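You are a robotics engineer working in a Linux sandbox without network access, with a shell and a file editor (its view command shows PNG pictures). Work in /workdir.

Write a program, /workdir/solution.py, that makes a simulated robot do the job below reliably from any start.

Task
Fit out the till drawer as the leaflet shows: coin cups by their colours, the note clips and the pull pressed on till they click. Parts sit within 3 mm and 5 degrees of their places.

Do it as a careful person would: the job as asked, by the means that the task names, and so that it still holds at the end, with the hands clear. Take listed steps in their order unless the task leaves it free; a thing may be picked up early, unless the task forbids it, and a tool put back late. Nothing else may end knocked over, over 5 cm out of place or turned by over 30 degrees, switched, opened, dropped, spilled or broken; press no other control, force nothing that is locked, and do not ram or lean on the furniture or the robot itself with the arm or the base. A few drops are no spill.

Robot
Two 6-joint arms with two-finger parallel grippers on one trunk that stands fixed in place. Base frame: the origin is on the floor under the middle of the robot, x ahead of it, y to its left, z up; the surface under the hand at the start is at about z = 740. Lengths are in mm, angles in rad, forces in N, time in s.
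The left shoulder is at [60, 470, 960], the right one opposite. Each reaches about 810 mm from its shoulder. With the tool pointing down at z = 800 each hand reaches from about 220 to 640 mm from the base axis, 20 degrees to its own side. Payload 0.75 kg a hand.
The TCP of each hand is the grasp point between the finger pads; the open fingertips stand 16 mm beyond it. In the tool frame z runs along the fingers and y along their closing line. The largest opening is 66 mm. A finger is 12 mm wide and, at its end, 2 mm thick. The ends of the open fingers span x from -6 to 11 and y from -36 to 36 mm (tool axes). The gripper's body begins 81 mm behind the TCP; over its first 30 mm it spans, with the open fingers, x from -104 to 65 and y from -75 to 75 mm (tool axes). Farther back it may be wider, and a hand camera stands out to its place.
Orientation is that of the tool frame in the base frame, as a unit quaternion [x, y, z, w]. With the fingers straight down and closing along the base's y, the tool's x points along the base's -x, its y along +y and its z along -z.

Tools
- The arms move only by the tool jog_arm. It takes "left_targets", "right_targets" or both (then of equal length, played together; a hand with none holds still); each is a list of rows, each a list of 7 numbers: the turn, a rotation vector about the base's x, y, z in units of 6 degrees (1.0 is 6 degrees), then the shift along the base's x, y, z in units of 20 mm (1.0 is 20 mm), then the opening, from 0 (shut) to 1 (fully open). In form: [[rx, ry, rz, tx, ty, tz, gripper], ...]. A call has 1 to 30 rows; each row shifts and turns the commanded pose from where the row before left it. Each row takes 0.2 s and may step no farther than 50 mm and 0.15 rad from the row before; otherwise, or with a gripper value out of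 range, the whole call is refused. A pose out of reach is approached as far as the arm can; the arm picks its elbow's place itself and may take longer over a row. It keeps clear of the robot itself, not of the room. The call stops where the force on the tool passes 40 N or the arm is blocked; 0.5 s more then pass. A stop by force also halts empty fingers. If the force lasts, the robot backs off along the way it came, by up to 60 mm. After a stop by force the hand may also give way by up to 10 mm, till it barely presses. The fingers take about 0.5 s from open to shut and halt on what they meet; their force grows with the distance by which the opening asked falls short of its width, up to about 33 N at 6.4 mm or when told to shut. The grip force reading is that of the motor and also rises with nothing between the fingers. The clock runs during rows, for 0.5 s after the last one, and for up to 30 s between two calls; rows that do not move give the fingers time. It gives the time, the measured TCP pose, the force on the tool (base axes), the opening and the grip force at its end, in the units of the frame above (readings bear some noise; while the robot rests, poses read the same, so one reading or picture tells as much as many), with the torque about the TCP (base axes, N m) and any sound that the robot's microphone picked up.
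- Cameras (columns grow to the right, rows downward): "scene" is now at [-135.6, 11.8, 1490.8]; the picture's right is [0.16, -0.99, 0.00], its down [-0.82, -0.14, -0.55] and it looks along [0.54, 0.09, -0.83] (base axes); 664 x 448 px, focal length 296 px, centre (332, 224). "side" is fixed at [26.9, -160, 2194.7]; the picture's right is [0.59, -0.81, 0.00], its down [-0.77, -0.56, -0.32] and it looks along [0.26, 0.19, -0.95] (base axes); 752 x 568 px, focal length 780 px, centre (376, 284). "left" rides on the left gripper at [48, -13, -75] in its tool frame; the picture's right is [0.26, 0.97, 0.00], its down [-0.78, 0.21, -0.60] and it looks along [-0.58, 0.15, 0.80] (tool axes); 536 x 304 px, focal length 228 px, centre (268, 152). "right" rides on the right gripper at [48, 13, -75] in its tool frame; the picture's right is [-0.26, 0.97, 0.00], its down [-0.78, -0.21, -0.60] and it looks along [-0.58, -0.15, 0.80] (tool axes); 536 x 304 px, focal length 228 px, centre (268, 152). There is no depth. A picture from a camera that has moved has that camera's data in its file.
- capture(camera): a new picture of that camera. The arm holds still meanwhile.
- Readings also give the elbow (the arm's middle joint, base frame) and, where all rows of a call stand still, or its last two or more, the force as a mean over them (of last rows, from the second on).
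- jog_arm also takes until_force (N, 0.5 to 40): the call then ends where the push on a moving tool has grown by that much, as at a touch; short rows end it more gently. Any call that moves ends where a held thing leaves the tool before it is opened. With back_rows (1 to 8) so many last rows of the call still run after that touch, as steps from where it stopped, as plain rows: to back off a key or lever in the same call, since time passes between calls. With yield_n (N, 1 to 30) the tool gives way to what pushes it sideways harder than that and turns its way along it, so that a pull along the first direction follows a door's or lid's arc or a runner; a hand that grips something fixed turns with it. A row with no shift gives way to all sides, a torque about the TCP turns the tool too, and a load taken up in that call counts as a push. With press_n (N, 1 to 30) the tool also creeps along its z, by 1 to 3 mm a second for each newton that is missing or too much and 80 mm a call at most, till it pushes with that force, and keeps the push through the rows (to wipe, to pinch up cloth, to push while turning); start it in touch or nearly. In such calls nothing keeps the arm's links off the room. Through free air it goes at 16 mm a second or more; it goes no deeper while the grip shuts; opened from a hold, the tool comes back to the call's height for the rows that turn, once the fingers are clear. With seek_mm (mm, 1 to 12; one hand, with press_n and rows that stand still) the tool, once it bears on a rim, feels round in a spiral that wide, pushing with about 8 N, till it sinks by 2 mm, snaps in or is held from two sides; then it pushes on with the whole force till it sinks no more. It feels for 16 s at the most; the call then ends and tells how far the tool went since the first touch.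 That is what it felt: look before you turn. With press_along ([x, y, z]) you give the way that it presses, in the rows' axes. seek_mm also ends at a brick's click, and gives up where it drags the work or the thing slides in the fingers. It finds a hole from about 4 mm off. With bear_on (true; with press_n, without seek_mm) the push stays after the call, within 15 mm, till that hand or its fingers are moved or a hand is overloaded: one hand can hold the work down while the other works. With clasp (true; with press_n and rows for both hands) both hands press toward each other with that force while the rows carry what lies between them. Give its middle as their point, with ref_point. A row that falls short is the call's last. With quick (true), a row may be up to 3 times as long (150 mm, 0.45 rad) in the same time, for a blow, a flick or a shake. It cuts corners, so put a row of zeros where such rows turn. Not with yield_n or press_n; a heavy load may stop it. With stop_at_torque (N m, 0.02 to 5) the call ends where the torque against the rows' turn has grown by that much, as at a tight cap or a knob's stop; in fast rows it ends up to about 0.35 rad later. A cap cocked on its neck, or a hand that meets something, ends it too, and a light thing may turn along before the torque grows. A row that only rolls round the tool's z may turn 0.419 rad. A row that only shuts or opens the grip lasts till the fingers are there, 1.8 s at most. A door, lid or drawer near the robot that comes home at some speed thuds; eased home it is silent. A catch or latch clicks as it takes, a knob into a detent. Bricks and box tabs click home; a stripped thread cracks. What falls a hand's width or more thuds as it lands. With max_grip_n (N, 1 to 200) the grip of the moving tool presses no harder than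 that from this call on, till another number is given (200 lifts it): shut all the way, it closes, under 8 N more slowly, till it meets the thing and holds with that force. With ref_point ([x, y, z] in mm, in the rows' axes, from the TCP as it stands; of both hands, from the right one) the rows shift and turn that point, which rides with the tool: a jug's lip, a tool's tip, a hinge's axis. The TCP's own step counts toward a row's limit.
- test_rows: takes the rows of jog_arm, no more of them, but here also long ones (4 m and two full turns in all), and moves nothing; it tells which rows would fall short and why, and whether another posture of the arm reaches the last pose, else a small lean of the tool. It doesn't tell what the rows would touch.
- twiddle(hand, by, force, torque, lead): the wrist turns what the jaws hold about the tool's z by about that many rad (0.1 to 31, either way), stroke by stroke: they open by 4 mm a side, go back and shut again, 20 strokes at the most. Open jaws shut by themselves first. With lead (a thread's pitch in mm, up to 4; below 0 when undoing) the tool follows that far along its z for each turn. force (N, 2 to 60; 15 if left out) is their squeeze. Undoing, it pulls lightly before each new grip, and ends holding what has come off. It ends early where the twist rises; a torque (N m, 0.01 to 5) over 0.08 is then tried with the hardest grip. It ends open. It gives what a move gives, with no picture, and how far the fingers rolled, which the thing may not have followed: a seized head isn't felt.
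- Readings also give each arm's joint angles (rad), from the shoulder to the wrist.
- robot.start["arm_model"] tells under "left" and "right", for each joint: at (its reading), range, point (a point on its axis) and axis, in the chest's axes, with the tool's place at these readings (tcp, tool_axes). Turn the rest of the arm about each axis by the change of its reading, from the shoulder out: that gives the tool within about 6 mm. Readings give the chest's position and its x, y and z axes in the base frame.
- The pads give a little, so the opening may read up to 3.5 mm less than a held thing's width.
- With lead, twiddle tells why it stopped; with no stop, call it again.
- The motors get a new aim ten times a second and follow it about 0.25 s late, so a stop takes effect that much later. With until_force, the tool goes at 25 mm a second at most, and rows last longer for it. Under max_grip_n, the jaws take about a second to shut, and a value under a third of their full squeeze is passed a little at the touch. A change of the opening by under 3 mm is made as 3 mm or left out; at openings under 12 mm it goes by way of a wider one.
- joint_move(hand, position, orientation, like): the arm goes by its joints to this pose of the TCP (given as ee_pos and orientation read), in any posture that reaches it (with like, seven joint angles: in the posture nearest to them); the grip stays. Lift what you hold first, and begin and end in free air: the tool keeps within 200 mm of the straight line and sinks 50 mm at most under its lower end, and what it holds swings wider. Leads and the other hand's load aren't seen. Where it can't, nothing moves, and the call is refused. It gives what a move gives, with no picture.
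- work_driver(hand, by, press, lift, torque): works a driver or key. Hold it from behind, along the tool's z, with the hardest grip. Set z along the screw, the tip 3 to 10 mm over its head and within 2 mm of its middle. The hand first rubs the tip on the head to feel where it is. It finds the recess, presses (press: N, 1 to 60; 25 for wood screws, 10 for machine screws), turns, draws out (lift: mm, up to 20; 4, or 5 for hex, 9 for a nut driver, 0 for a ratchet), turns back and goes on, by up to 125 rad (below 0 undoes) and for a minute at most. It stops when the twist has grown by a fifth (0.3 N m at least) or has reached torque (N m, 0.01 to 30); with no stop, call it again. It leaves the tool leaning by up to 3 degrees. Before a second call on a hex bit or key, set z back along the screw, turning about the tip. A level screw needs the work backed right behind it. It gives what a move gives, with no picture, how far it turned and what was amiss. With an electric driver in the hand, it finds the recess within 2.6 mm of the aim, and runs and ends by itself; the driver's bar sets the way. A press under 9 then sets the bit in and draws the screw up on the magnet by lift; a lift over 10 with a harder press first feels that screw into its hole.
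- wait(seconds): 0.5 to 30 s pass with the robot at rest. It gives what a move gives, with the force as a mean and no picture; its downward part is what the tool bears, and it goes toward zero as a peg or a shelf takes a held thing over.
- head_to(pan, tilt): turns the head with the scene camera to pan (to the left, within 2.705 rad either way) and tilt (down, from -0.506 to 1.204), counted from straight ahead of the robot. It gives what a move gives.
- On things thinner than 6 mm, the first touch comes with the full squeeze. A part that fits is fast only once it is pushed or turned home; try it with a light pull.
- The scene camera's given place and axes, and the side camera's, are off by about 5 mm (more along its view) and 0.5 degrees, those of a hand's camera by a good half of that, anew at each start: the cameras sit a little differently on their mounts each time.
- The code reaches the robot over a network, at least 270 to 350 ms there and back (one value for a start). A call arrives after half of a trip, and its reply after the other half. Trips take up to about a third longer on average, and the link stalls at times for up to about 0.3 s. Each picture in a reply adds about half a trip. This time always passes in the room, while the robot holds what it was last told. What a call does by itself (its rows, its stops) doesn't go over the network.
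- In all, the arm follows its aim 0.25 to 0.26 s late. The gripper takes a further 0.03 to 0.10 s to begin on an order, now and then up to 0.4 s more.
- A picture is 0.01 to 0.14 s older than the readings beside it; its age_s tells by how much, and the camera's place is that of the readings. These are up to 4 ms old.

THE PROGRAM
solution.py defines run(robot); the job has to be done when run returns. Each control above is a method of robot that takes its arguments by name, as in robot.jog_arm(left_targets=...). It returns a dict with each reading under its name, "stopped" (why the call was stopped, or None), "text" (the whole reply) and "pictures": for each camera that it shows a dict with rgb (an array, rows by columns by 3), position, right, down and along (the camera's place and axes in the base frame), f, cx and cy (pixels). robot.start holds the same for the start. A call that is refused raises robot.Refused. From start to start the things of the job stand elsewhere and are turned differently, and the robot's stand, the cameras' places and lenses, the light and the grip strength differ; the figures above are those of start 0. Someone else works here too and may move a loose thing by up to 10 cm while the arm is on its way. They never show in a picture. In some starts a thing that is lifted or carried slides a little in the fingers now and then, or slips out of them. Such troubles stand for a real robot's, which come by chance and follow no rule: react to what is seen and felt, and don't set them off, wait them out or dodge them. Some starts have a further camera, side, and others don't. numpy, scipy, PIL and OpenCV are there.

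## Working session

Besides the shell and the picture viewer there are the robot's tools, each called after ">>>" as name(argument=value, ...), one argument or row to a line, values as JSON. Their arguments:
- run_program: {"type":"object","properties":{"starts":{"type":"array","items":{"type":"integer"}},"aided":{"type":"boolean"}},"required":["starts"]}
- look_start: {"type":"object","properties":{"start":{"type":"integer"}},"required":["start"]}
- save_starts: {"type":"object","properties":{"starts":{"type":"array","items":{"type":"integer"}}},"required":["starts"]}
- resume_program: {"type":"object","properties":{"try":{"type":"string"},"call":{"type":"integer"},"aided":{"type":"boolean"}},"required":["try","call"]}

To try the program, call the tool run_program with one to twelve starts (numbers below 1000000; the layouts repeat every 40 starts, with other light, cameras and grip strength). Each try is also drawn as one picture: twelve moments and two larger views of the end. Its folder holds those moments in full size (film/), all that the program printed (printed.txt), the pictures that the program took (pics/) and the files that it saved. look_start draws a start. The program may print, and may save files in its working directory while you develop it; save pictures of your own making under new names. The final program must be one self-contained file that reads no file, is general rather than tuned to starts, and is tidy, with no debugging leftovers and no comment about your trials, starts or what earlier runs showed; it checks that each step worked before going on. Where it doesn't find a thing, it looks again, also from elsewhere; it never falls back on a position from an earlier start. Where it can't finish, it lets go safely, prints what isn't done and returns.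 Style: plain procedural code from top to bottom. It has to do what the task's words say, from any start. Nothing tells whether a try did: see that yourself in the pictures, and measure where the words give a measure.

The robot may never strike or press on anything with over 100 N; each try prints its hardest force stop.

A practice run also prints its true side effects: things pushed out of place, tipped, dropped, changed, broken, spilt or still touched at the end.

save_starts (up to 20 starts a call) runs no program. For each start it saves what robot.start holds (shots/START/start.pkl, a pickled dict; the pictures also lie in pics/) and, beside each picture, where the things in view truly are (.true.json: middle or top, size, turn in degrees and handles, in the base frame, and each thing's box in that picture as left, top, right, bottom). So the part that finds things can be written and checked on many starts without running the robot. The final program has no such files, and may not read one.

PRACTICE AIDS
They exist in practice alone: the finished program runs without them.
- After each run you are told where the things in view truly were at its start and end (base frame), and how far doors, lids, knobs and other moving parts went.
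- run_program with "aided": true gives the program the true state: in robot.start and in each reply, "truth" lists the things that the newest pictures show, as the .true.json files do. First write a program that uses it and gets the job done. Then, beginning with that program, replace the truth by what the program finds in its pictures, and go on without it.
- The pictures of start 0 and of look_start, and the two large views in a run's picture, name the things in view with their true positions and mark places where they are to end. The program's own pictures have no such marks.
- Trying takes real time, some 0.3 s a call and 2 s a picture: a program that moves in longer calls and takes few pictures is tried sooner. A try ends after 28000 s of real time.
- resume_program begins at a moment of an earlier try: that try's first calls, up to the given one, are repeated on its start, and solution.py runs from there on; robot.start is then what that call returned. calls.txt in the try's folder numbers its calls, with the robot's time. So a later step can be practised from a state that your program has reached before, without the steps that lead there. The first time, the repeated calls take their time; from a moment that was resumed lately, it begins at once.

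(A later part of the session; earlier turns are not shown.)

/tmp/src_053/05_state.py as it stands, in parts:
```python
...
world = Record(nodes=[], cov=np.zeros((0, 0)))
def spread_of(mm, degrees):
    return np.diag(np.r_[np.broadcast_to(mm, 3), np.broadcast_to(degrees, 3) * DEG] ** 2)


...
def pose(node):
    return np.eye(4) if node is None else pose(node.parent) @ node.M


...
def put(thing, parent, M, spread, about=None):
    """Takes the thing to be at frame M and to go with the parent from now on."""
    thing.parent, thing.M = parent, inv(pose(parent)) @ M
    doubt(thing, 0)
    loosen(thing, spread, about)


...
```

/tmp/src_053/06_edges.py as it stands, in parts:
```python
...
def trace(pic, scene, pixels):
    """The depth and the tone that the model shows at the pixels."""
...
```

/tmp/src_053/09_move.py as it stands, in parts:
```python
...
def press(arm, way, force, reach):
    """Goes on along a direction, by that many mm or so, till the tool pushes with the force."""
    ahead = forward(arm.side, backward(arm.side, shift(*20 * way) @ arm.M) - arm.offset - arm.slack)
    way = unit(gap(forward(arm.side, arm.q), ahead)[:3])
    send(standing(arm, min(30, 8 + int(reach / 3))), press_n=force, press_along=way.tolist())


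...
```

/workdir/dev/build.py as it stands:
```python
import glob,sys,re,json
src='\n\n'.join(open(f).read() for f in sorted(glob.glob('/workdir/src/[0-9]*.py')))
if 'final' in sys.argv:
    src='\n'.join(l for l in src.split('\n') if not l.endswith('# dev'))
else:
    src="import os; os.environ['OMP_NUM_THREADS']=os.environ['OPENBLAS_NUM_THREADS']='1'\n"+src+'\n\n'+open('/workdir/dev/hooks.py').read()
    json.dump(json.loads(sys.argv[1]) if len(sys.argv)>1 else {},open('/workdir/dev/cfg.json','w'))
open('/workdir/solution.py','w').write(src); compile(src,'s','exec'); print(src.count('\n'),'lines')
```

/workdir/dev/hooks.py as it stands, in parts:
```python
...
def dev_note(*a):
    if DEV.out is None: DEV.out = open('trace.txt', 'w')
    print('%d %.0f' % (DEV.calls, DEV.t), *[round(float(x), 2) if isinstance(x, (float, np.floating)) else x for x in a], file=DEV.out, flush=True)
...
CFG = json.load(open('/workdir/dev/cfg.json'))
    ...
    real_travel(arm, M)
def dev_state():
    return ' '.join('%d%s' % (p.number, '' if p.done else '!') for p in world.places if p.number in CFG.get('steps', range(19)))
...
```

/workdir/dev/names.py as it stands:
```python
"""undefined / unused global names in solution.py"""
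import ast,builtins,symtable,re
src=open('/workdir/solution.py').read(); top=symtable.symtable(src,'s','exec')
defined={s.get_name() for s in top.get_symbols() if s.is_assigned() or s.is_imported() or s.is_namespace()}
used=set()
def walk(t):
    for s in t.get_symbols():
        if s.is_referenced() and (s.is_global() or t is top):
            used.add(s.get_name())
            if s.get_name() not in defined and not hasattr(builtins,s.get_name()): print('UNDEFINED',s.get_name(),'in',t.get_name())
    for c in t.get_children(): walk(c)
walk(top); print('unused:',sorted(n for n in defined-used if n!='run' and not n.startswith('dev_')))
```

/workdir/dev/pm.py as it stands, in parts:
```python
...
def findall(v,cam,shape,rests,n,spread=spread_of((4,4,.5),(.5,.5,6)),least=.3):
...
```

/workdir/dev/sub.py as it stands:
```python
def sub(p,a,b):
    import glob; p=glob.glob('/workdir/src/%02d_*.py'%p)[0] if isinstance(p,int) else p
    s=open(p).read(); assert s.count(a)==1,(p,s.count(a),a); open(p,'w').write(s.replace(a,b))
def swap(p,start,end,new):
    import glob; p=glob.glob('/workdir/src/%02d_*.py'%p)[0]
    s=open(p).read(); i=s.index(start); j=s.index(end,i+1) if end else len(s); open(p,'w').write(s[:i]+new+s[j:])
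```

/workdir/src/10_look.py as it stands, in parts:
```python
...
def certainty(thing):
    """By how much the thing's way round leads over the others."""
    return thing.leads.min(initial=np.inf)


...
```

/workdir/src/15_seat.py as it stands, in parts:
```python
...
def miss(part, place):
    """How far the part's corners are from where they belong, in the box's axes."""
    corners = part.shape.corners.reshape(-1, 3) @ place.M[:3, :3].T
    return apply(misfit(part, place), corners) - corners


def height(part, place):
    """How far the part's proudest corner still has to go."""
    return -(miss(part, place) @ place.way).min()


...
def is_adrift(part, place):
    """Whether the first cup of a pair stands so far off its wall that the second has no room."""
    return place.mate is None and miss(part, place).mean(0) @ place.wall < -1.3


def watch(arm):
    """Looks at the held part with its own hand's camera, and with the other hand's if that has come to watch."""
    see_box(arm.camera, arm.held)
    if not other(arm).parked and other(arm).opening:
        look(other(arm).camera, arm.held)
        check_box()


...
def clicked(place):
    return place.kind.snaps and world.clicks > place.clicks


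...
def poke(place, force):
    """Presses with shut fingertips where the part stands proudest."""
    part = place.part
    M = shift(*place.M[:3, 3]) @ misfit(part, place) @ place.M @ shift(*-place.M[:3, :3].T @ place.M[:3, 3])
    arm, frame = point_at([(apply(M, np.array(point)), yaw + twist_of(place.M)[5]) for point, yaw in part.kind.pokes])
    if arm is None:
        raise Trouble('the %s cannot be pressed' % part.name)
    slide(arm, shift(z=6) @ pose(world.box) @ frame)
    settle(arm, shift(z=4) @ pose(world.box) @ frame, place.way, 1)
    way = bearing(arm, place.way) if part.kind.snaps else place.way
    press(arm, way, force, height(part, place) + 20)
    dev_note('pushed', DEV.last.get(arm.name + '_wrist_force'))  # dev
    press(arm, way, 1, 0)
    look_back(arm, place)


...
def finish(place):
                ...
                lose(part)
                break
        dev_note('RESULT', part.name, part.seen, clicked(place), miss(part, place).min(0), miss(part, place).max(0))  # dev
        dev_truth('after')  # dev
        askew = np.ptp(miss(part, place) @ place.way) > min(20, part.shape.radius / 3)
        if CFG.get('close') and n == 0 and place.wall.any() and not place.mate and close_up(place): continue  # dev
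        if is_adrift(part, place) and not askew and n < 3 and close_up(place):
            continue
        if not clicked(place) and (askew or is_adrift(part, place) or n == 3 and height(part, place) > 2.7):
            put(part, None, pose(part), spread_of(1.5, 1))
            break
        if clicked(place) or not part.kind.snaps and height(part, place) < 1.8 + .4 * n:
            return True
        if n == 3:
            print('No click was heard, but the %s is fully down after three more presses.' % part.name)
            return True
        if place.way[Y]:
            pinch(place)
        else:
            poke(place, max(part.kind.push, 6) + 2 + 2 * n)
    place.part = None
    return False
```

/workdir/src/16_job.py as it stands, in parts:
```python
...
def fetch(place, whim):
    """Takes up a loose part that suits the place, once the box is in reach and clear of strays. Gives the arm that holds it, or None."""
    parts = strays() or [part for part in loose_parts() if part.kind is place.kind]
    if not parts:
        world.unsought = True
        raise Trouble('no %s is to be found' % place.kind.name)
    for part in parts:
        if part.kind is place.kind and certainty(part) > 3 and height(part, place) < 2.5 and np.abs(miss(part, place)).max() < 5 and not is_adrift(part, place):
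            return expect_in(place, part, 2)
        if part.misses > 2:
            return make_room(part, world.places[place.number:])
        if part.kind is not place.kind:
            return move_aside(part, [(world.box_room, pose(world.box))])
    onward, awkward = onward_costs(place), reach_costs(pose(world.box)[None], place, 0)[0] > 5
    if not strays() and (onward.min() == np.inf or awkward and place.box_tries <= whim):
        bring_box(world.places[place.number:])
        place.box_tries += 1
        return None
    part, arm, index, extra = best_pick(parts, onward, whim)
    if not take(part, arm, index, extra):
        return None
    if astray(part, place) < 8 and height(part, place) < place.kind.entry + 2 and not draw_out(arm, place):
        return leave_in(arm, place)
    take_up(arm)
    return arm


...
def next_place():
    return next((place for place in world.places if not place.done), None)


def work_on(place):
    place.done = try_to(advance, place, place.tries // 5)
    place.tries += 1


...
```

```bash
cd /workdir/dev && python3 - <<'E'
import glob
tot=0
for d in sorted(glob.glob('/workdir/runs/04[0-9]_*')+glob.glob('/workdir/runs/05*')):
    try: L=open(d+'/trace.txt').read().split('\n')
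    except: continue
    last=None; n=0
    for l in L:
        if ' RESULT note clip' in l or ' RESULT pull' in l: last=l; n+=1
        if ' STEP ' in l:
            if last:
                tot+=1
                w=last.replace('note clip','clip').split()
                if w[5]=='False' or n>1: print(d[-12:],n,last[:110])
            last=None; n=0
print(tot)
E
grep -n "heard\|clicks" ../src/*.py; grep -h "heard" ../runs/05*/trace.txt | sed -e 's/^[0-9]* [0-9]* *//' | cut -c1-80 | sort | uniq -c | sort -rn | head
```

```text
/040_start98 2 917 1950 RESULT note clip True True [ 0.13 -0.65 -0.59] [ 0.35 -0.15  0.59]
042_start101 2 147 295 RESULT note clip True True [-0.05 -0.18 -1.06] [ 0.24  0.09 -0.35]
043_start114 8 959 1870 RESULT note clip True False [-0.25 -0.3   0.46] [-0.11  0.3   1.87]
044_start108 2 933 1831 RESULT note clip True True [-0.31 -0.27 -0.2 ] [-0.02 -0.22 -0.  ]
046_start127 2 889 1832 RESULT note clip True True [-0.44 -0.17 -0.15] [-0.26 -0.04  0.11]
046_start130 3 886 1768 RESULT note clip True True [-0.52 -0.2  -0.48] [0.53 0.11 0.61]
047_start124 3 878 1834 RESULT note clip True True [-0.15 -0.26 -0.9 ] [ 0.07  0.08 -0.05]
047_start124 26 1090 2210 RESULT note clip True False [-0.08 -1.47 -4.31] [0.93 1.91 2.87]
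047_start126 29 887 1842 RESULT note clip True False [-1.18 -0.66 -2.11] [-0.13  1.08  1.27]
047_start128 2 819 1718 RESULT note clip True True [-0.2  -0.41  0.27] [ 0.1  -0.34  0.45]
047_start130 2 819 1696 RESULT note clip True True [-0.21 -0.24 -0.63] [ 0.4  -0.01 -0.07]
047_start130 15 1003 2062 RESULT note clip True False [ 0.01 -0.4  -1.49] [0.94 1.05 1.63]
047_start134 3 834 1713 RESULT note clip True True [-0.15 -0.42 -1.15] [-0.01  0.1   0.01]
047_start136 2 1016 2073 RESULT note clip True True [-0.09 -0.95  0.68] [ 1.08 -0.61  1.2 ]
048_start124 2 892 1807 RESULT note clip True True [ 0.06 -0.17  0.35] [0.26 0.18 1.2 ]
048_start134 3 903 1792 RESULT note clip True True [ 0.35 -0.38  2.46] [1.62 0.62 4.22]
050_start145 2 837 1790 RESULT note clip False True [ 0.   -0.    0.48] [0.   0.   0.48]
050_start150 2 834 1616 RESULT note clip True True [-0.32 -0.29 -0.28] [0.64 0.15 1.13]
051_start159 2 889 1828 RESULT note clip True True [-2.37 -0.45 -0.51] [-0.26  0.03 -0.32]
051_start160 2 1143 2277 RESULT note clip False True [0.   0.   0.72] [0.   0.   0.72]
051_start163 4 1101 2160 RESULT note clip True True [ 0.14 -0.14  0.14] [0.78 0.26 1.06]
051_start164 2 859 1802 RESULT note clip True True [-0.67 -0.22 -1.12] [0.6  0.37 0.58]
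051_start164 2 934 1960 RESULT note clip True True [ 0.21 -0.07 -0.45] [1.15 0.47 0.8 ]
051_start164 3 1003 2103 RESULT note clip True True [-1.74 -0.17 -0.96] [-0.15  0.27 -0.63]
051_start167 2 1004 1992 RESULT note clip True True [-1.68 -0.36 -0.83] [ 0.01  0.19 -0.17]
052_start160 2 285 614 RESULT note clip True True [-0.77 -0.28 -0.36] [ 0.34 -0.11  0.12]
052_start160 2 382 823 RESULT note clip True True [-0.69 -0.4  -0.24] [-0.13 -0.15  0.08]
052_start171 2 310 682 RESULT note clip True True [-0.03 -0.22 -0.43] [0.36 0.39 0.97]
052_start171 3 377 822 RESULT note clip True True [-0.75 -0.54 -0.55] [0.12 0.18 0.8 ]
053_start170 2 925 1911 RESULT note clip True True [ 0.17 -0.4  -0.31] [ 0.97 -0.12  0.02]
053_start174 2 1128 2274 RESULT note clip True True [-0.42 -0.42 -0.11] [-0.08 -0.25  0.15]
053_start176 2 868 1786 RESULT note clip True True [-0.41 -0.06  0.67] [0.58 0.25 1.57]
053_start178 4 921 1930 RESULT note clip True False [-0.74 -0.46 -2.29] [ 0.46  0.48 -0.22]
054_start189 2 798 1674 RESULT note clip True True [-0.15 -0.41  0.44] [ 0.37 -0.23  0.69]
055_start183 5 1053 2195 RESULT note clip True True [ 0.11 -0.36 -0.3 ] [ 0.76 -0.02  0.42]
055_start193 2 1097 2352 RESULT note clip True True [-0.65 -0.51 -0.26] [ 0.09 -0.13  0.7 ]
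514
../src/05_state.py:113:    """Counts clicks and brings the arms' frames up to date. A joint that has moved has a new share of its play."""
../src/05_state.py:114:    world.clicks += any(sound in str(reply.get('heard')) for sound in ('click', 'snap'))
../src/11_kinds.py:92:                             part=None, clicks=0, done=False, tries=0, box_tries=0, passing=np.full(2, PASSING), setting=setting))
../src/15_seat.py:108:    return place.kind.snaps and world.clicks > place.clicks
../src/15_seat.py:133:    """The hands press toward each other, harder each time, till the held part clicks."""
../src/15_seat.py:165:    kind, way, place.clicks = place.kind, way_in(place), world.clicks
../src/15_seat.py:367:            print('No click was heard, but the %s is fully down after three more presses.' % part.name)
../src/16_job.py:4:    vars(world).update(robot=robot, clicks=0, begun=False, overhang=0, unsought=False, last_trouble=None)
    289 reply jog_arm None {'heard': 'snap'}
      3 reply jog_arm None {'left hand out of reach, approached as far as the arm can': 
      2 reply jog_arm stopped in row 6 (left hand): the arm was blocked; the commanded p
      2 reply jog_arm None {'heard': 'thud'}
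      1 reply jog_arm stopped in row 6 (right hand): the arm was blocked; the commanded 
      1 reply jog_arm stopped in row 5 (left hand): the arm was blocked; the commanded p
      1 reply jog_arm stopped in row 30 (right hand): the held thing left the tool; the 
```

```bash
cd /workdir/dev && for r in 047_start126 047_start130 047_start124 043_start114; do echo == $r; grep -v " fit \|truth\|way round" ../runs/$r/trace.txt | grep "STEP 1[4-8]\|STUCK\|snap\|closed.*clip\|RESULT note\|TROUBLE" | tail -28 | cut -c1-120 | awk '{printf "%s %s %s %s %s| ", $1,$3,$4,$6,$7}'; echo; done; grep -v " fit \|truth\|way round" ../runs/053_start178/trace.txt | awk '$1>=860 && $1<=921' | cut -c1-150
```

```text
== 047_start126
887 RESULT note True False| 887 TROUBLE the clip cannot| 887 RESULT note True False| 887 TROUBLE the clip cannot| 887 RESULT note True False| 887 TROUBLE the clip cannot| 887 RESULT note True False| 887 TROUBLE the clip cannot| 887 RESULT note True False| 887 TROUBLE the clip cannot| 887 RESULT note True False| 887 TROUBLE the clip cannot| 887 RESULT note True False| 887 TROUBLE the clip cannot| 887 RESULT note True False| 887 TROUBLE the clip cannot| 887 RESULT note True False| 887 TROUBLE the clip cannot| 887 RESULT note True False| 887 TROUBLE the clip cannot| 887 RESULT note True False| 887 TROUBLE the clip cannot| 887 RESULT note True False| 887 TROUBLE the clip cannot| 887 RESULT note True False| 887 TROUBLE the clip cannot| 887 RESULT note True False| 887 TROUBLE the clip cannot| 
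== 047_start130
1003 RESULT note True False| 1003 TROUBLE the clip cannot| 1003 RESULT note True False| 1003 TROUBLE the clip cannot| 1003 RESULT note True False| 1003 TROUBLE the clip cannot| 1003 RESULT note True False| 1003 TROUBLE the clip cannot| 1003 RESULT note True False| 1003 TROUBLE the clip cannot| 1003 RESULT note True False| 1003 TROUBLE the clip cannot| 1003 RESULT note True False| 1003 TROUBLE the clip cannot| 1003 RESULT note True False| 1003 TROUBLE the clip cannot| 1003 RESULT note True False| 1003 TROUBLE the clip cannot| 1003 RESULT note True False| 1003 TROUBLE the clip cannot| 1003 RESULT note True False| 1003 TROUBLE the clip cannot| 1003 RESULT note True False| 1003 TROUBLE the clip cannot| 1003 RESULT note True False| 1003 TROUBLE the clip cannot| 1003 RESULT note True False| 1003 TROUBLE the clip cannot| 
== 047_start124
1090 RESULT note True False| 1090 TROUBLE the clip cannot| 1090 RESULT note True False| 1090 TROUBLE the clip cannot| 1090 RESULT note True False| 1090 TROUBLE the clip cannot| 1090 RESULT note True False| 1090 TROUBLE the clip cannot| 1090 RESULT note True False| 1090 TROUBLE the clip cannot| 1090 RESULT note True False| 1090 TROUBLE the clip cannot| 1090 RESULT note True False| 1090 TROUBLE the clip cannot| 1090 RESULT note True False| 1090 TROUBLE the clip cannot| 1090 RESULT note True False| 1090 TROUBLE the clip cannot| 1090 RESULT note True False| 1090 TROUBLE the clip cannot| 1090 RESULT note True False| 1090 TROUBLE the clip cannot| 1090 RESULT note True False| 1090 TROUBLE the clip cannot| 1090 RESULT note True False| 1090 TROUBLE the clip cannot| 1090 RESULT note True False| 1090 TROUBLE the clip cannot| 
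== 043_start114
987 TROUBLE no to take| 987 TROUBLE no to take| 987 TROUBLE no to take| 987 TROUBLE no to take| 987 TROUBLE no to take| 987 TROUBLE no to take| 987 STEP 18 cpu 79| 994 closed right clip 16.4| 996 TROUBLE a slipped out| 1008 TROUBLE the is not| 1010 TROUBLE no to take| 1034 closed right clip 16.4| 1036 TROUBLE a slipped out| 1070 closed right clip 16.4| 1072 TROUBLE a slipped out| 1094 closed right clip 20.0| 1099 TROUBLE stopped row 11| 1105 TROUBLE stopped row 10| 1119 TROUBLE the clip is| 1135 closed left clip 16.4| 1137 TROUBLE stopped row 3| 1138 TROUBLE stopped row 5| 1141 TROUBLE a slipped out| 1167 TROUBLE the met something| 1176 closed right clip 16.4| 1178 TROUBLE the did not| 1187 closed right clip 16.4| 1189 TROUBLE a slipped out| 
863 1824 doubt 0.37
865 1827 aim [ 1.45 -0.96 11.87] [ 2.14 -0.55 12.5 ]
867 1830 aim [-1.45  1.21 14.16] [-1.08  1.39 14.42]
869 1834 aim [-0.4  -0.   13.82] [ 0.07  0.2  14.13]
872 1849 pressed 3.2 [-1.5, -1.0, 6.5]
873 1849 height [ 2.24 -0.27  3.46] [ 2.88 -0.02  4.07]
874 1852 pressed 4.1 [-2.1, -2.3, 12.8]
875 1852 height [ 2.06 -0.37  3.38] [3.09 0.01 4.26]
876 1856 pushed [-6.4, -4.3, 28.7]
887 1872 RESULT note clip True False [-3.07 -1.14 -2.31] [13.47  1.46  5.29]
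893 1885   reply jog_arm stopped in row 13 (right hand): the force on the tool passed its limit at 43 N (the readings are from after the stop); the co
893 1885 pushed [0.1, 0.2, 0.2]
902 1898 RESULT note clip True False [-0.58 -1.01 -3.07] [0.32 0.7  0.92]
907 1908 pushed [-0.1, 1.0, 1.6]
911 1915 RESULT note clip True False [-0.66 -0.53 -2.06] [0.28 0.44 0.12]
917 1924 pushed [0.7, 0.0, 1.9]
921 1930 RESULT note clip True False [-0.74 -0.46 -2.29] [ 0.46  0.48 -0.22]
921 1930 STEP 17 note clip cpu 78 real 2952
921 1930 pick cost 18.26 ['note clip', 'left'] [np.int64(193), 13]
```

```bash
cd /workdir/dev && sed -n 1,117p ../src/09_move.py; grep "^893 " ../runs/053_start178/trace.txt; python3 jg.py 053_start178 888 918 | cut -c1-220; grep -h "pushed" ../runs/05*/trace.txt | awk '{print $NF}' | tr -d ']' | sort -n | tr '\n' ' '
```

```text
# ---------------------------------------------------------------- moving the arms

# For each joint: by how many rad friction holds it back, and how many N mm a rad of lag gives.
FRICTION, STIFFNESS = np.array([5, 10.5, 6, 2.5, 2.5, 3.5]) / 1000, np.array([90, 200, 200, 55, 108, 30]) * 1000


class Trouble(Exception):
    """Something did not go as it should."""


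def complain(trouble):
    dev_note('TROUBLE', trouble)  # dev
    if str(trouble) != world.last_trouble:
        print('Trouble:', trouble)
    world.last_trouble = str(trouble)


def lose(thing):
    """Forgets where a thing is."""
    thing.last, arm = pose(thing), arm_of(thing)
    thing.parent, thing.M, world.unsought = None, None, True
    if arm:
        arm.held = None


def start_anew(arm):
    """Counts from where the arm stands, as the aim of its motors is no longer known."""
    arm.want, arm.aim, arm.synced = arm.q, arm.q + arm.sag + FRICTION * arm.way, False


def send(*moves, **options):
    """Plays rows; each move is (arm, rows)."""
    count = max(len(rows) for _, rows in moves)
    try:
        reply = world.robot.jog_arm(**{arm.name + '_targets': rows + standing(arm, count - len(rows))[1] for arm, rows in moves}, **options)
    except world.robot.Refused as refusal:
        reply = dict(stopped=str(refusal))
    else:
        take_readings(reply)
    short = 'out of reach' in reply.get('text', '')
    far_off = short and any(norm(gap(arm.M, wanted(arm))[:3]) > 15 for arm, _ in moves)
    for arm, _ in moves:
        if reply['stopped'] or short or 'press_n' in options:
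            start_anew(arm)
    for arm in world.arms:
        if arm.held and arm.width < arm.held.width - 1.5:
            lose(arm.held)
            raise Trouble('a part slipped out of the fingers')
    if (reply['stopped'] or far_off) and 'press_n' not in options:
        raise Trouble(reply['stopped'] or 'a hand cannot reach that far')


def rows_to(arm, aims):
    """The rows that give the joints these aims, one after the other."""
    frames, rows = forward(arm.side, np.transpose([arm.aim, *aims])), []
    for twist in map(gap, frames, frames[1:]):
        count = int(max(norm(twist[:3]) / 49, norm(twist[3:]) / .148)) + 1
        rows += count * [[*twist[3:] / count / (6 * DEG), *twist[:3] / count / 20, arm.opening / 66]]
    arm.aim, arm.parked = aims[-1], False
    return rows


def rows_along(arm, path):
    """The rows that lead the joints through a path. Their aims run ahead by what friction and weight take from them."""
    aims = []
    for q in path - arm.offset - arm.slack:
        arm.way, arm.want = np.clip(arm.way + (q - arm.want) / .0005, -1, 1), q
        aims.append(q + arm.sag + FRICTION * arm.way)
    return rows_to(arm, aims)


def pad_levers(arm):
    return joint_twists(arm.side, arm.q, apply(forward(arm.side, arm.q), PAD))[:3]


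def shove(arm, force):
    """The move that lets a tool, where it is held up, bear with a force for a moment."""
    step = force @ pad_levers(arm) / STIFFNESS
    return arm, rows_to(arm, arm.aim + np.outer([.33, .67, 1, 1, 1, .67, .33, 0], step))


def bearing(arm, way):
    """The direction in which the soft arm must be led, where its tool is held up, to bear straight along the way."""
    return unit(pad_levers(arm) @ (way @ pad_levers(arm) / STIFFNESS))


def learn_sag(arm, share):
    """Takes that share of the joints' miss for sag."""
    missed = share * (arm.want - arm.q)
    arm.want, arm.sag = arm.want - missed, arm.sag + missed


def jog(arm, path, learning=1., **options):
    """Goes through a path of the joints."""
    rows = rows_along(arm, path)
    for k in range(0, len(rows), 30):
        send((arm, rows[k:k + 30]), **options)
    dev_jog(arm, not learning)  # dev
    learn_sag(arm, learning)


def standing(arm, count=1):
    return arm, count * [[0] * 6 + [arm.opening / 66]]


def set_fingers(arm, opening, **options):
    arm.opening = min(opening, 66.)
    send(standing(arm), **options)


def press(arm, way, force, reach):
    """Goes on along a direction, by that many mm or so, till the tool pushes with the force."""
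    ahead = forward(arm.side, backward(arm.side, shift(*20 * way) @ arm.M) - arm.offset - arm.slack)
    way = unit(gap(forward(arm.side, arm.q), ahead)[:3])
    send(standing(arm, min(30, 8 + int(reach / 3))), press_n=force, press_along=way.tolist())


893 1885   reply jog_arm stopped in row 13 (right hand): the force on the tool passed its limit at 43 N (the readings are from after the stop); the commanded pose is now the measured one {'stopped in row 13 (right hand)': 'the force on the tool passed its limit at 43 N (the readings are from after the stop); the commanded pose is now the measured one'}
893 1885 pushed [0.1, 0.2, 0.2]
888 -1 [ 390.5 -222.1  848. ] z [  -2.    1. -100.] miss [ 0.3 -0.5 -1.6 -0.1  0.4  0.3] F [ 4.7  3.4 -2.3] q [ 36.  22. 102.   1.  57. -47.]
891 -1 [ 391.6 -221.1  816.9] z [  -1.    1. -100.] miss [ 0.9  0.5  1.1  0.1 -0.1  0.4] F [0.1 0.1 1.5] q [ 36.  25. 104.   1.  51. -47.]
892 -1 [ 390.  -222.2  814.2] z [  -1.    1. -100.] miss [-0.7 -0.6  0.4  0.1 -0.2 -0.3] F [ 0.7 -0.2  2.2] q [ 36.  25. 104.   1.  50. -46.]
895 -1 [ 388.3 -225.3  879.4] z [   5.    5. -100.] miss [-2.1 -0.3 -2.2  0.1  0.4 -0.2] F [-1.  -0.5 -2.4] q [ 36.  16. 105.   1.  55. -46.]
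899 -1 [ 332.5 -193.1  836.7] z [-15.   2. -99.] miss [-1.5  1.6 -1.3 -0.1 -0.1  0.3] F [-2.4 -3.   1. ] q [ 42.  22. 105.   8.  59. -34.]
901 -1 [ 388.8 -153.1  824.8] z [-18.  17. -97.] miss [ 2.  -0.7  0.2 -0.2 -0.2 -0.1] F [1.5 0.7 1.3] q [38. 32. 91. 16. 60.  2.]
903 -1 [ 388.4 -222.1  850.5] z [  -2.    1. -100.] miss [1.5 0.7 1.6 0.2 0.1 0.1] F [0.4 0.3 2.6] q [ 36.  21. 103.   2.  56.  44.]
906 -1 [ 386.8 -224.1  812.9] z [  -2.    1. -100.] miss [-0.3 -1.3 -2.  -0.  -0.  -0.2] F [1.7 0.4 2. ] q [ 37.  25. 105.   1.  50.  44.]
907 -1 [ 386.5 -223.4  813.7] z [  -2.    2. -100.] miss [-0.6 -0.6  0.8  0.4  0.1  0.1] F [-0.1  1.   1.6] q [ 36.  25. 105.   2.  50.  44.]
909 -1 [ 383.6 -225.8  878.6] z [  -2.    1. -100.] miss [-1.4 -1.1 -1.8 -0.4  0.4 -0.3] F [ 0.3  0.1 -3.4] q [ 36.  18. 102.   1.  61.  44.]
913 -1 [ 386.3 -220.8  848.4] z [  -1.    1. -100.] miss [-1.6  2.2  0.   0.  -0.2  0.3] F [ 1.5 -0.1  1.9] q [ 37.  21. 103.   1.  56.  44.]
916 -1 [ 390.5 -224.9  814.4] z [  -2.    2. -100.] miss [ 2.7 -1.5  0.   0.4  0.1 -0.1] F [0.9 0.8 1.8] q [ 36.  25. 105.   2.  51.  43.]
917 -1 [ 388.6 -222.8  813.2] z [  -1.    1. -100.] miss [ 0.7  0.6  0.8 -0.1 -0.3  0.2] F [0.7 0.  1.9] q [ 37.  25. 105.   1.  50.  44.]
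0.0 0.2 1.0 1.6 1.6 1.9 2.2 8.5 8.5 8.8 8.8 9.3 9.3 9.3 9.4 9.4 9.4 9.4 9.5 9.5 9.5 9.5 9.8 10.0 10.0 10.0 10.1 10.2 10.3 10.4 10.6 10.8 10.8 11.7 11.7 12.1 12.1 21.2 23.1 24.1 26.1 26.6 26.9 26.9 26.9 27.1 27.1 27.2 27.4 27.4 27.4 27.5 27.5 27.7 27.7 27.7 27.8 27.8 27.8 27.9 27.9 28.0 28.0 28.1 28.1 28.2 28.2 28.3 28.3 28.3 28.4 28.4 28.4 28.4 28.5 28.6 28.6 28.7 28.7 28.7 28.7 28.7 28.7 28.7 28.8 28.8 28.8 28.8 28.8 28.8 28.9 28.9 28.9 28.9 28.9 29.0 29.0 29.0 29.0 29.0 29.1 29.1 29.1 29.1 29.2 29.2 29.2 29.2 29.2 29.2 29.2 29.3 29.3 29.3 29.3 29.3 29.3 29.4 29.4 29.4 29.5 29.5 29.5 29.5 29.5 29.5 29.5 29.5 29.6 29.6 29.6 29.6 29.6 29.7 29.7 29.8 29.8 29.8 29.8 29.9 29.9 29.9 30.0 30.0 30.0 30.0 30.0 30.1 30.1 30.1 30.2 30.3 30.3 30.4 30.6 30.6 30.6 31.0 31.0 31.4 31.5 31.5 31.7 31.8 31.8 31.8 31.8 32.0 32.2 32.9 33.4 34.2 34.3 34.3 34.4 34.5 34.6 35.9 36.1 
```

```bash
cd /workdir/dev && cat > t99.py <<'E'
import glob,re,numpy as np
np.set_printoptions(precision=1,suppress=True,linewidth=200)
num=lambda s:[float(x) for x in re.findall(r'-?\d+\.?\d*',s)]
rows=[]
for d in sorted(glob.glob('/workdir/runs/05*')):
    try: L=open(d+'/trace.txt').read().split('\n')
    except: continue
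    step=0;H=[];snap=None;F=None;first=True
    for l in L:
        w=l.split()
        if len(w)<3: continue
        if w[2]=='STEP': step=int(w[3])
        if not 14<=step<=17: continue
        if w[2]=='aim': H=[];snap=None;F=None;first=True
        if w[2]=='height': H.append(num(l.split('height')[1]))
        if "'snap'" in l and snap is None: snap=len(H)
        if w[2]=='pushed' and F is None: F=num(l.split('pushed')[1])
        if w[2]=='RESULT' and first and H:
            first=False; k=(snap or len(H))-1 if snap!=0 else 0
            rows.append((d[-12:],int(w[0]),snap is not None,F is not None,np.array(H[k]),F,np.array(num(l.split('[',1)[1]))))
print(len(rows),sum(r[2] for r in rows))
hard=[r for r in rows if r[3]]
for r in rows:
    if not r[2]: print(r[0],r[1],r[4],r[5],r[6])
A=np.array([r[4] for r in hard if r[2]]); print(len(A))
x=np.abs(A[:,0]+A[:,3])/2; print('x ok',np.percentile(x,[25,50,75,90,97,100]),'z',np.percentile(A[:,5],[25,50,75,90,100]),'yaw',np.percentile(A[:,3]-A[:,0],[50,90,100]),'pitch',np.percentile(A[:,5]-A[:,2],[50,90,100]))
print('lat F',np.percentile([np.hypot(*r[5][:2]) for r in hard if r[2]],[25,50,75,90,100]))
E
python3 t99.py
```

```text
246 226
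050_start145 824 [-0.5  0.4  1.  -0.2  0.7  1.7] None [-0.1 -0.3 -1.6  0.1  0.9  0.9]
050_start150 823 [ 1.9 -0.2  3.2  2.5  0.3  4. ] None [-1.3 -0.7 -1.9 -0.2  1.   1.4]
051_start159 878 [-0.3 -0.2 -0.3  0.2  0.1  0.1] None [-0.1 -0.4 -2.1  0.1  0.5 -0.1]
051_start160 1126 [-0.4  0.9 -0.2 -0.3  1.8  1.7] None [-0.3 -0.6 -1.9 -0.3  0.9  1.4]
051_start163 981 [-0.8 -0.6 -1.4 -0.2  1.1  2.3] None [-0.3 -0.6 -2.4  1.3  1.1  1.7]
051_start164 848 [3.5 0.1 2.7 3.7 0.2 3. ] None [-2.7 -0.2 -5.8 11.3  0.8  0.2]
051_start164 922 [-0.1  0.5  0.1  1.1  1.4  2. ] None [-0.1 -0.8 -2.5  0.1  1.2  1.8]
051_start164 980 [-2.8 -0.2  0.2 -0.2  0.9  1.9] None [-0.9 -0.6 -2.   0.3  1.2  1.5]
051_start167 992 [-1.2  0.3  0.6 -0.   1.   1.7] None [-0.5 -0.2 -0.9  0.4  1.2  1.9]
052_start160 193 [-5.8 -1.4  1.1 -4.3 -0.8  3.1] [-0.1, -0.4, 0.0] [-15.5  -1.9  -0.8   1.9   1.1   7.5]
052_start160 371 [-3.1  0.5 -0.5 -2.3  1.1  1.2] [-2.1, -4.8, 31.8] [-0.1 -1.1 -1.7  0.1  0.1  0.9]
052_start171 299 [ 3.4  0.3 -2.7  5.5  1.2 -0.1] [-1.1, 2.8, 31.7] [-1.2 -0.5 -2.5  1.6  0.9  1.4]
052_start171 354 [-3.1  0.7  0.4 -2.3  1.6  2.6] [-5.2, -3.1, 28.1] [-0.1 -0.1 -1.   0.4  0.2 -0.3]
053_start170 913 [-0.5 -0.4 -0.1  0.7  0.7  1.9] [-8.5, -5.6, 21.2] [0.3 0.3 0.5 1.2 0.9 2.3]
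053_start174 1117 [-5.4  4.4  3.9 -5.   4.5  4.3] [-13.3, -13.8, 27.2] [-0.3 -0.6 -1.8  0.3  1.1  1.9]
053_start176 857 [ 2.9  0.4 -1.7  4.   0.5 -1.2] [-9.9, 10.5, 28.8] [ 0.3 -1.6 -2.   0.7  0.6  2.6]
053_start178 887 [ 2.1 -0.4  3.4  3.1  0.   4.3] [-6.4, -4.3, 28.7] [-3.1 -1.1 -2.3 13.5  1.5  5.3]
054_start189 786 [ 1.4 -0.1  0.3  2.5 -0.   0.6] [-8.3, 13.4, 28.9] [ 0.6 -0.8 -0.9  0.8  0.6  2.1]
055_start183 981 [-0.5 -0.3  2.4  0.1 -0.   3. ] [-5.1, -7.8, 29.0] [-0.5 -0.6 -3.4  5.2  1.  -0. ]
055_start193 1085 [ 0.1 -0.5  3.1  0.4 -0.4  3.4] [-10.2, -16.1, 30.6] [ 0.2 -0.6 -1.9  0.8  0.6  0.9]
122
x ok [0.7 1.3 1.9 2.8 3.8 4.8] z [-0.2  0.8  1.5  2.   2.6] yaw [0.7 1.9 3.9] pitch [0.7 2.2 3.5]
lat F [13.  17.1 19.  20.  22. ]
```

```bash
cd /workdir/dev && cat > e6.py <<'E'
from sub import *
sub(15,'''    press(arm, way, force, height(part, place) + 20)
''','''    for push in sorted({min(force, 18), min(force, 30)}):
        press(arm, way, push, height(part, place) + 20)
''')
sub(15,'''        if not clicked(place) and (askew or is_adrift(part, place) or n == 3 and height(part, place) > 2.7):
            put(part, None, pose(part), spread_of(1.5, 1))
            break
        if clicked(place) or not part.kind.snaps and height(part, place) < 1.8 + .4 * n:
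            return True
        if n == 3:
            print('No click was heard, but the %s is fully down after three more presses.' % part.name)
            return True
''','''        not_home = height(part, place) > 2.7 or part.kind.snaps and place.refits < 2
        if not clicked(place) and (askew or is_adrift(part, place) or n == 3 and not_home):
            put(part, None, pose(part), spread_of(1.5, 1))
            place.refits += n == 3
            break
        if clicked(place) or not part.kind.snaps and height(part, place) < 1.8 + .4 * n:
            return True
        if n == 3:
            print('Not sure: the %s is fully in, but no click was heard.' % part.name)
            return True
''')
sub(11,'''part=None, clicks=0, done=False, tries=0, box_tries=0, passing=''','''part=None, clicks=0, done=False, tries=0, box_tries=0, refits=0, passing=''')
E
python3 e6.py; sed -n 100,124p ../src/05_state.py; cat ../src/12_plan.py
```

```text
                   q=q, offset=np.zeros(6), slack=np.zeros(6), width=66., opening=66., held=None, parked=False, sweep=())
    arm.side, arm.play = side, add_node(name + ' play', None, None, spread_of(0, 0))
    arm.camera = add_node(name, arm, inv(arm.M) @ camera_frame(start['pictures'][name]), spread_of((2.5, 2.5, 5), .4))
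    arm.camera.pic, arm.lens = picture(start['pictures'][name]), arm.camera.M[:3, 3].copy()
    arm.fingers = [add_node(name + ' finger', arm, shift(y=33 * s), spread_of(.15, .15), finger_shape(s)) for s in (-1, 1)]
    skins = [finger.shape.skin for finger in arm.fingers] + [arm.shape.skin]
    arm.skin = np.vstack(skins)
    arm.spreads = np.repeat([[0, -1, 0], [0, 1, 0], [0, 0, 0]], [len(points) for points in skins], 0)
    arm.margins = np.clip(-arm.skin[:, Z] - 15, 0, 60) / 10
    return arm


def take_readings(reply):
    """Counts clicks and brings the arms' frames up to date. A joint that has moved has a new share of its play."""
    world.clicks += any(sound in str(reply.get('heard')) for sound in ('click', 'snap'))
    for arm in world.arms:
        q, arm.width = read_joints(reply, arm.name, arm.side), reply[arm.name + '_width']
        travel = np.abs(q - arm.q)
        if travel.max() > .004:
            arm.slack = np.zeros(6)
            doubt(arm.play, spread_of(.03 * DEG, .09))
            world.cov[arm.slot, arm.slot] += min(travel.max(), 1) * spread_of(.01 * DEG, .03)
        arm.q, arm.M = q, forward(arm.side, q + arm.offset + arm.slack)
        for finger, s in zip(arm.fingers, (-1, 1)):
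            finger.M[Y, 3] = s * arm.width / 2
# ---------------------------------------------------------------- planning a part's way into the box

# Balls that fill the hand, as (x, y, z, radius, share of the opening).
BALLS = np.array([(x, s * y, z, r, s / 2) for s in (-1, 1) for x, y, z, r in [(2.6, 2, 10, 7), (2, 6, -4, 12), (0, 11, -24, 19), (0, 15, -52, 28)]]
                 + [(0, y, -96, 36, 0) for y in (-50, 0, 50)] + [(45, 0, -84, 28, 0), (-75, 0, -112, 42, 0), (0, 0, -160, 55, 0)])


def study(kind):
    """Works out which two grasps leave room for each other, and which ones the table allows in each way of resting."""
    grasps = kind.grasps
    centres = apply(grasps.frames, BALLS[:, :3] + (grasps.widths + 14)[:, None, None] * BALLS[:, 4:] * [0, 1, 0]).astype('f4')
    kind.apart = np.ones((len(centres), len(centres)), bool)
    for a, b in np.ndindex(len(BALLS), len(BALLS)):
        kind.apart &= cdist(centres[:, a], centres[:, b], 'sqeuclidean') > (BALLS[a, 3] + BALLS[b, 3] + 4) ** 2
    frames = [shift(z=TABLE) @ rest @ grasps.frames for rest in kind.rests]
    kind.rest_costs = np.array([np.where((hand_room(world.arms[0], M, grasps.widths + 12, []) > 1.5) & (M[:, Z, Z] < -.45),
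                                         4 * (1 + M[:, Z, Z]), np.inf) for M in frames])


def goal_of(place, short=0):
    """The frame in which the part is home, or that far short of it."""
    return pose(world.box) @ shift(*-short * place.way) @ place.M


def back_wall_grasps():
    """The grasps by which the box can be held against the pull, and their costs."""
    frames = world.box.kind.grasps.frames
    aside = np.abs(apply(frames, PAD[None])[:, 0, X])
    return frames[aside < 100], aside[aside < 100] / 25


def holding_costs(arm, *bodies):
    frames, costs = back_wall_grasps()
    return costs + stance_cost(arm, pose(world.box) @ frames, 24, bodies_on_table() + list(bodies))


def placing_costs(arm, place, frames, widths, short):
    """The cost of bringing the part that near to its place: for each way round that it may go in, and each grasp."""
    filled = [earlier for earlier in world.places if earlier.done]
    bodies = bodies_on_table(*strays(), *(earlier.part for earlier in filled)) + [(earlier.kind.shape, goal_of(earlier)) for earlier in filled]
    holding = holding_costs(other(arm)).min() if place.way[Y] else 0
    return holding + np.array([np.maximum(stance_cost(arm, goal_of(place, short) @ turn @ frames, widths + 4, bodies),
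                                          strain(arm, goal_of(place, RUN_UP) @ turn @ frames)) for turn in place.kind.alike])


def direct_costs(arm, place):
    """The placing costs of the held part, as it lies in the fingers."""
    part = arm.held
    costs = placing_costs(arm, place, inv(part.M)[None] @ shift(z=-1), part.width + 1, 1.5 * part.kind.snaps)[:, 0]
    return costs + (np.inf if part.kind.grasps.costs[grasp_of(part)] >= 2 else 0)


def onward_costs(place):
    """For each arm and grasp: the cost of getting the part home from there, with changes of grip where they help."""
    kind, grasps = place.kind, place.kind.grasps
    firm = grasps.costs < 2
    costs = np.full((2, len(firm)), np.inf)
    costs[:, firm] = [placing_costs(arm, place, grasps.frames[firm], grasps.widths[firm], 1.5 * place.way[Y]).min(0) for arm in world.arms]
    for _ in range(3):
        taking = costs + grasps.costs
        passed = np.where(kind.apart, taking[::-1, None], np.inf).min(2) + place.passing[:, None]
        lifted = (kind.rest_costs[:, None] + taking).min(2) + place.setting
        costs = np.minimum(costs, np.minimum(passed, (kind.rest_costs + lifted.min(2, keepdims=True)).min(1)))
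    return costs


def best_pick(parts, onward, whim=0):
    """The part, arm, grasp and opening to begin with."""
    choices = []
    for part in parts:
        grasps, bodies = part.kind.grasps, bodies_on_table(part)
        for arm, ahead in zip(world.arms, onward):
            able = np.flatnonzero(ahead < np.inf)
            for extra, fee in [(13, 0), (5, 2)] if len(able) else []:
                costs = stance_cost(arm, pose(part) @ grasps.frames[able], np.minimum(grasps.widths[able] + extra, 66), bodies)
                rise = apply(pose(part) @ grasps.frames[able], PAD[None])[:, 0, Z] - pose(part)[Z, 3]
                costs += (grasps.costs + ahead)[able] + fee + (whim + 3 * part.misses) * rng.random(len(able))
                costs -= rise / 3 * (part.shape.radius > 100)
                choices.append((costs.min(), part, arm, able[costs.argmin()], extra))
    cost, *choice = min(choices, key=lambda choice: choice[0], default=[np.inf])
    dev_note('pick cost', cost, [c.name for c in choice[:2]], choice[2:])  # dev
    if cost == np.inf:
        parts[0].misses += 3 * bool(choices)
        raise Trouble('no way to take a %s and get it to its place' % parts[0].name)
    return choice


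def meeting(giver, grasp, width):
    """A tool frame for the giver at which the other hand can come and take the part by the grasp; or None."""
    taker, count = other(giver), 6000
    frames = np.tile(np.eye(4), (count, 1, 1))
    frames[:, :3, :3] = Rotation.from_quat(rng.normal(size=(count, 4))).as_matrix()
    frames[:, :3, 3] = rng.uniform([260, -130, 860], [480, 130, 1030], (count, 3))
    takes, back = frames @ giver.held.M @ grasp, shift(z=-55)
    costs = sum(strain(arm, M) + strain(arm, M @ back) for arm, M in [(giver, frames), (taker, takes)]) + frames[:, Z, 3] / 100
    costs += np.maximum(150 - over_table((frames @ giver.held.M)[:, :3, 3]), 0) / 40
    found, taker.opening, was = None, min(width + 20, 66), taker.opening
    for k in cheapest(costs, 12):
        imagine(taker, parking(taker))
        if arm_room(giver, backward(giver.side, frames[k:k + 1]), 30)[0] > 25:
            imagine(giver, frames[k])
            rooms = arm_room(taker, backward(taker.side, np.array([takes[k] @ back, takes[k]])), 30)
            if rooms[0] > 8 and rooms[1] > 1.5:
                found = frames[k]
                break
    taker.opening = was
    for arm in world.arms:
        imagine(arm)
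    return found


def free_spot(part, rest, holds, keep_off=()):
    """A frame at which the part can rest in the given way, with room for each hold (arm, grasp, width); or None."""
    frames = standing_at(rng.uniform([190, -650, -np.pi], [720, 650, np.pi], (5000, 3))) @ rest
    costs = sum(strain(arm, frames @ grasp) for arm, grasp, _ in holds) + norm(frames[:, :3, 3] - pose(part)[:3, 3], axis=1) / 150
    inside = over_table(apply(frames, part.shape.corners.reshape(-1, 3))).min(1)
    costs += np.where(inside > 15, np.maximum(70 - inside, 0) / 20, np.inf)
    best, bodies = cheapest(costs, 1200), bodies_on_table(part) + list(keep_off)
    room = room_around(apply(shift(z=13) @ frames[best], part.shape.skin[::3]), bodies, 25, -np.inf).min(1, initial=25)
    room[room_around(apply(shift(z=4) @ frames[best], part.shape.skin[::3]), bodies, 4, -np.inf).min(1, initial=4) < 3.5] = 0
    costs[best] += np.where(room > 8, (25 - room) / 3, np.inf)
    best = best[cheapest(costs[best], 50)]
    costs = costs[best] + sum(stance_cost(arm, frames[best] @ grasp, width + 13, bodies) for arm, grasp, width in holds)
    return frames[best[costs.argmin()]] if costs.min(initial=np.inf) < np.inf else None
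```

```bash
cd /workdir/dev && cat > e7.py <<'E'
from sub import *
sub(16,'''        if part.kind is place.kind and certainty(part) > 3 and height(part, place) < 2.5 and np.abs(miss(part, place)).max() < 5 and not is_adrift(part, place):
''','''        if lies_in(part, place) and not (place.kind.snaps and place.refits):
''')
sub(15,'''def watch(arm):''','''def lies_in(part, place):
    """Whether a part that counts as loose is in the place as it should be."""
    return (part.kind is place.kind and certainty(part) > 3 and height(part, place) < 2.5
            and np.abs(miss(part, place)).max() < 5 and not is_adrift(part, place))


def watch(arm):''')
sub(16,'''def work_on(place):
''','''def work_on(place):
    if place.tries == 0:
        place.clicks = world.clicks
''')
sub(9,'''        reply = dict(stopped=str(refusal))
''','''        reply = dict(stopped=str(refusal))
        dev_note('MARK', 'REFUSED', refusal)  # dev
''')
E
python3 e7.py; cd ..; python3 dev/build.py '{"limit":800,"fails":1}'; cat dev/st.py | head -30; grep -n "resume" dev/build.py dev/*.sh | head
```

```text
2861 lines
"""st.py RUNPREFIX steps... : one compact line per step"""
import sys,glob,re
want=[int(a) for a in sys.argv[2:]]
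for d in sorted(glob.glob('/workdir/runs/'+sys.argv[1]+'*')):
    k=-3; out={}
    for l in open(d+'/trace.txt'):
        w=l.split()
        if len(w)<3 or not w[0].isdigit(): continue
        nums=[float(x) for x in re.findall(r'-?\d+\.?\d*',' '.join(w[3:]).replace('np.int64','').replace('np.float64',''))]
        o=out.setdefault(k,[]); t=w[2]; ax=1 if k==18 else 2
        if t=='STEP': k=int(w[3]); out.setdefault(k,[]).append('@'+w[0])
        elif t=='aim':
            if o and o[-1].startswith('a') and o[-1][1:].isdigit(): o[-1]='a%d'%(int(o[-1][1:])+1)
            else: o.append('a1')
        elif t=='height': o.append('%.0f/%.0f'%(nums[ax],nums[3+ax]))
        elif t=='RESULT': o.append('R%s(%.0f/%.0f)'%('' if w[-7:].count('None')==0 else '?',nums[ax],nums[3+ax]))
        elif t=='closed': o.append('%s%s'%(w[3][0].upper(),w[-2].replace('.0','')) + ('' if abs(float(w[-2])-float(w[-1])-.9)<.8 else '=%s'%w[-1]))
        elif t=='TROUBLE':
            s='!'+' '.join(w[3:9])
            if not any(x.endswith(s+'!') for x in o[-2:]): o.append('[%s]%s!'%(w[0],s))
        elif t=='unconfirmed': o.append('u')
        elif t=='confirmed': o.append('c')
        elif t=='CRASH': o.append('CRASH')
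        elif t=='slid': o.append('SLID%.0f'%max(abs(nums[0]),abs(nums[1])))
        elif t=='MARK': o.append(' '.join(w[3:]))
        elif t=='reply' and 'heard' in l: o.append('*'+re.search(r"'heard': '([^']*)",l).group(1))
    for k,o in out.items():
        if (not want or k in want) and o: print(d.split('start')[1],k,' '.join(o))
```

```bash
cd /workdir/dev && python3 - <<'E'
s=open('hooks.py').read()
s=s.replace("def dev_state():","""real_press = press
def press(arm, way, force, reach):
    place = next_place()
    if CFG.get('soft') and place and (place.number == 14 and arm.held and place.refits == 0 or place.number == 16 and place.refits == 0):
        force = min(force, 2)
    real_press(arm, way, force, reach)
def dev_state():""")
open('hooks.py','w').write(s)
E
cd ..; python3 dev/build.py '{"limit":800,"fails":1,"drop":0.03,"soft":1}'; python3 dev/names.py 2>&1 | tail -3
```

```text
2867 lines
unused: ['glob', 'sys']
```

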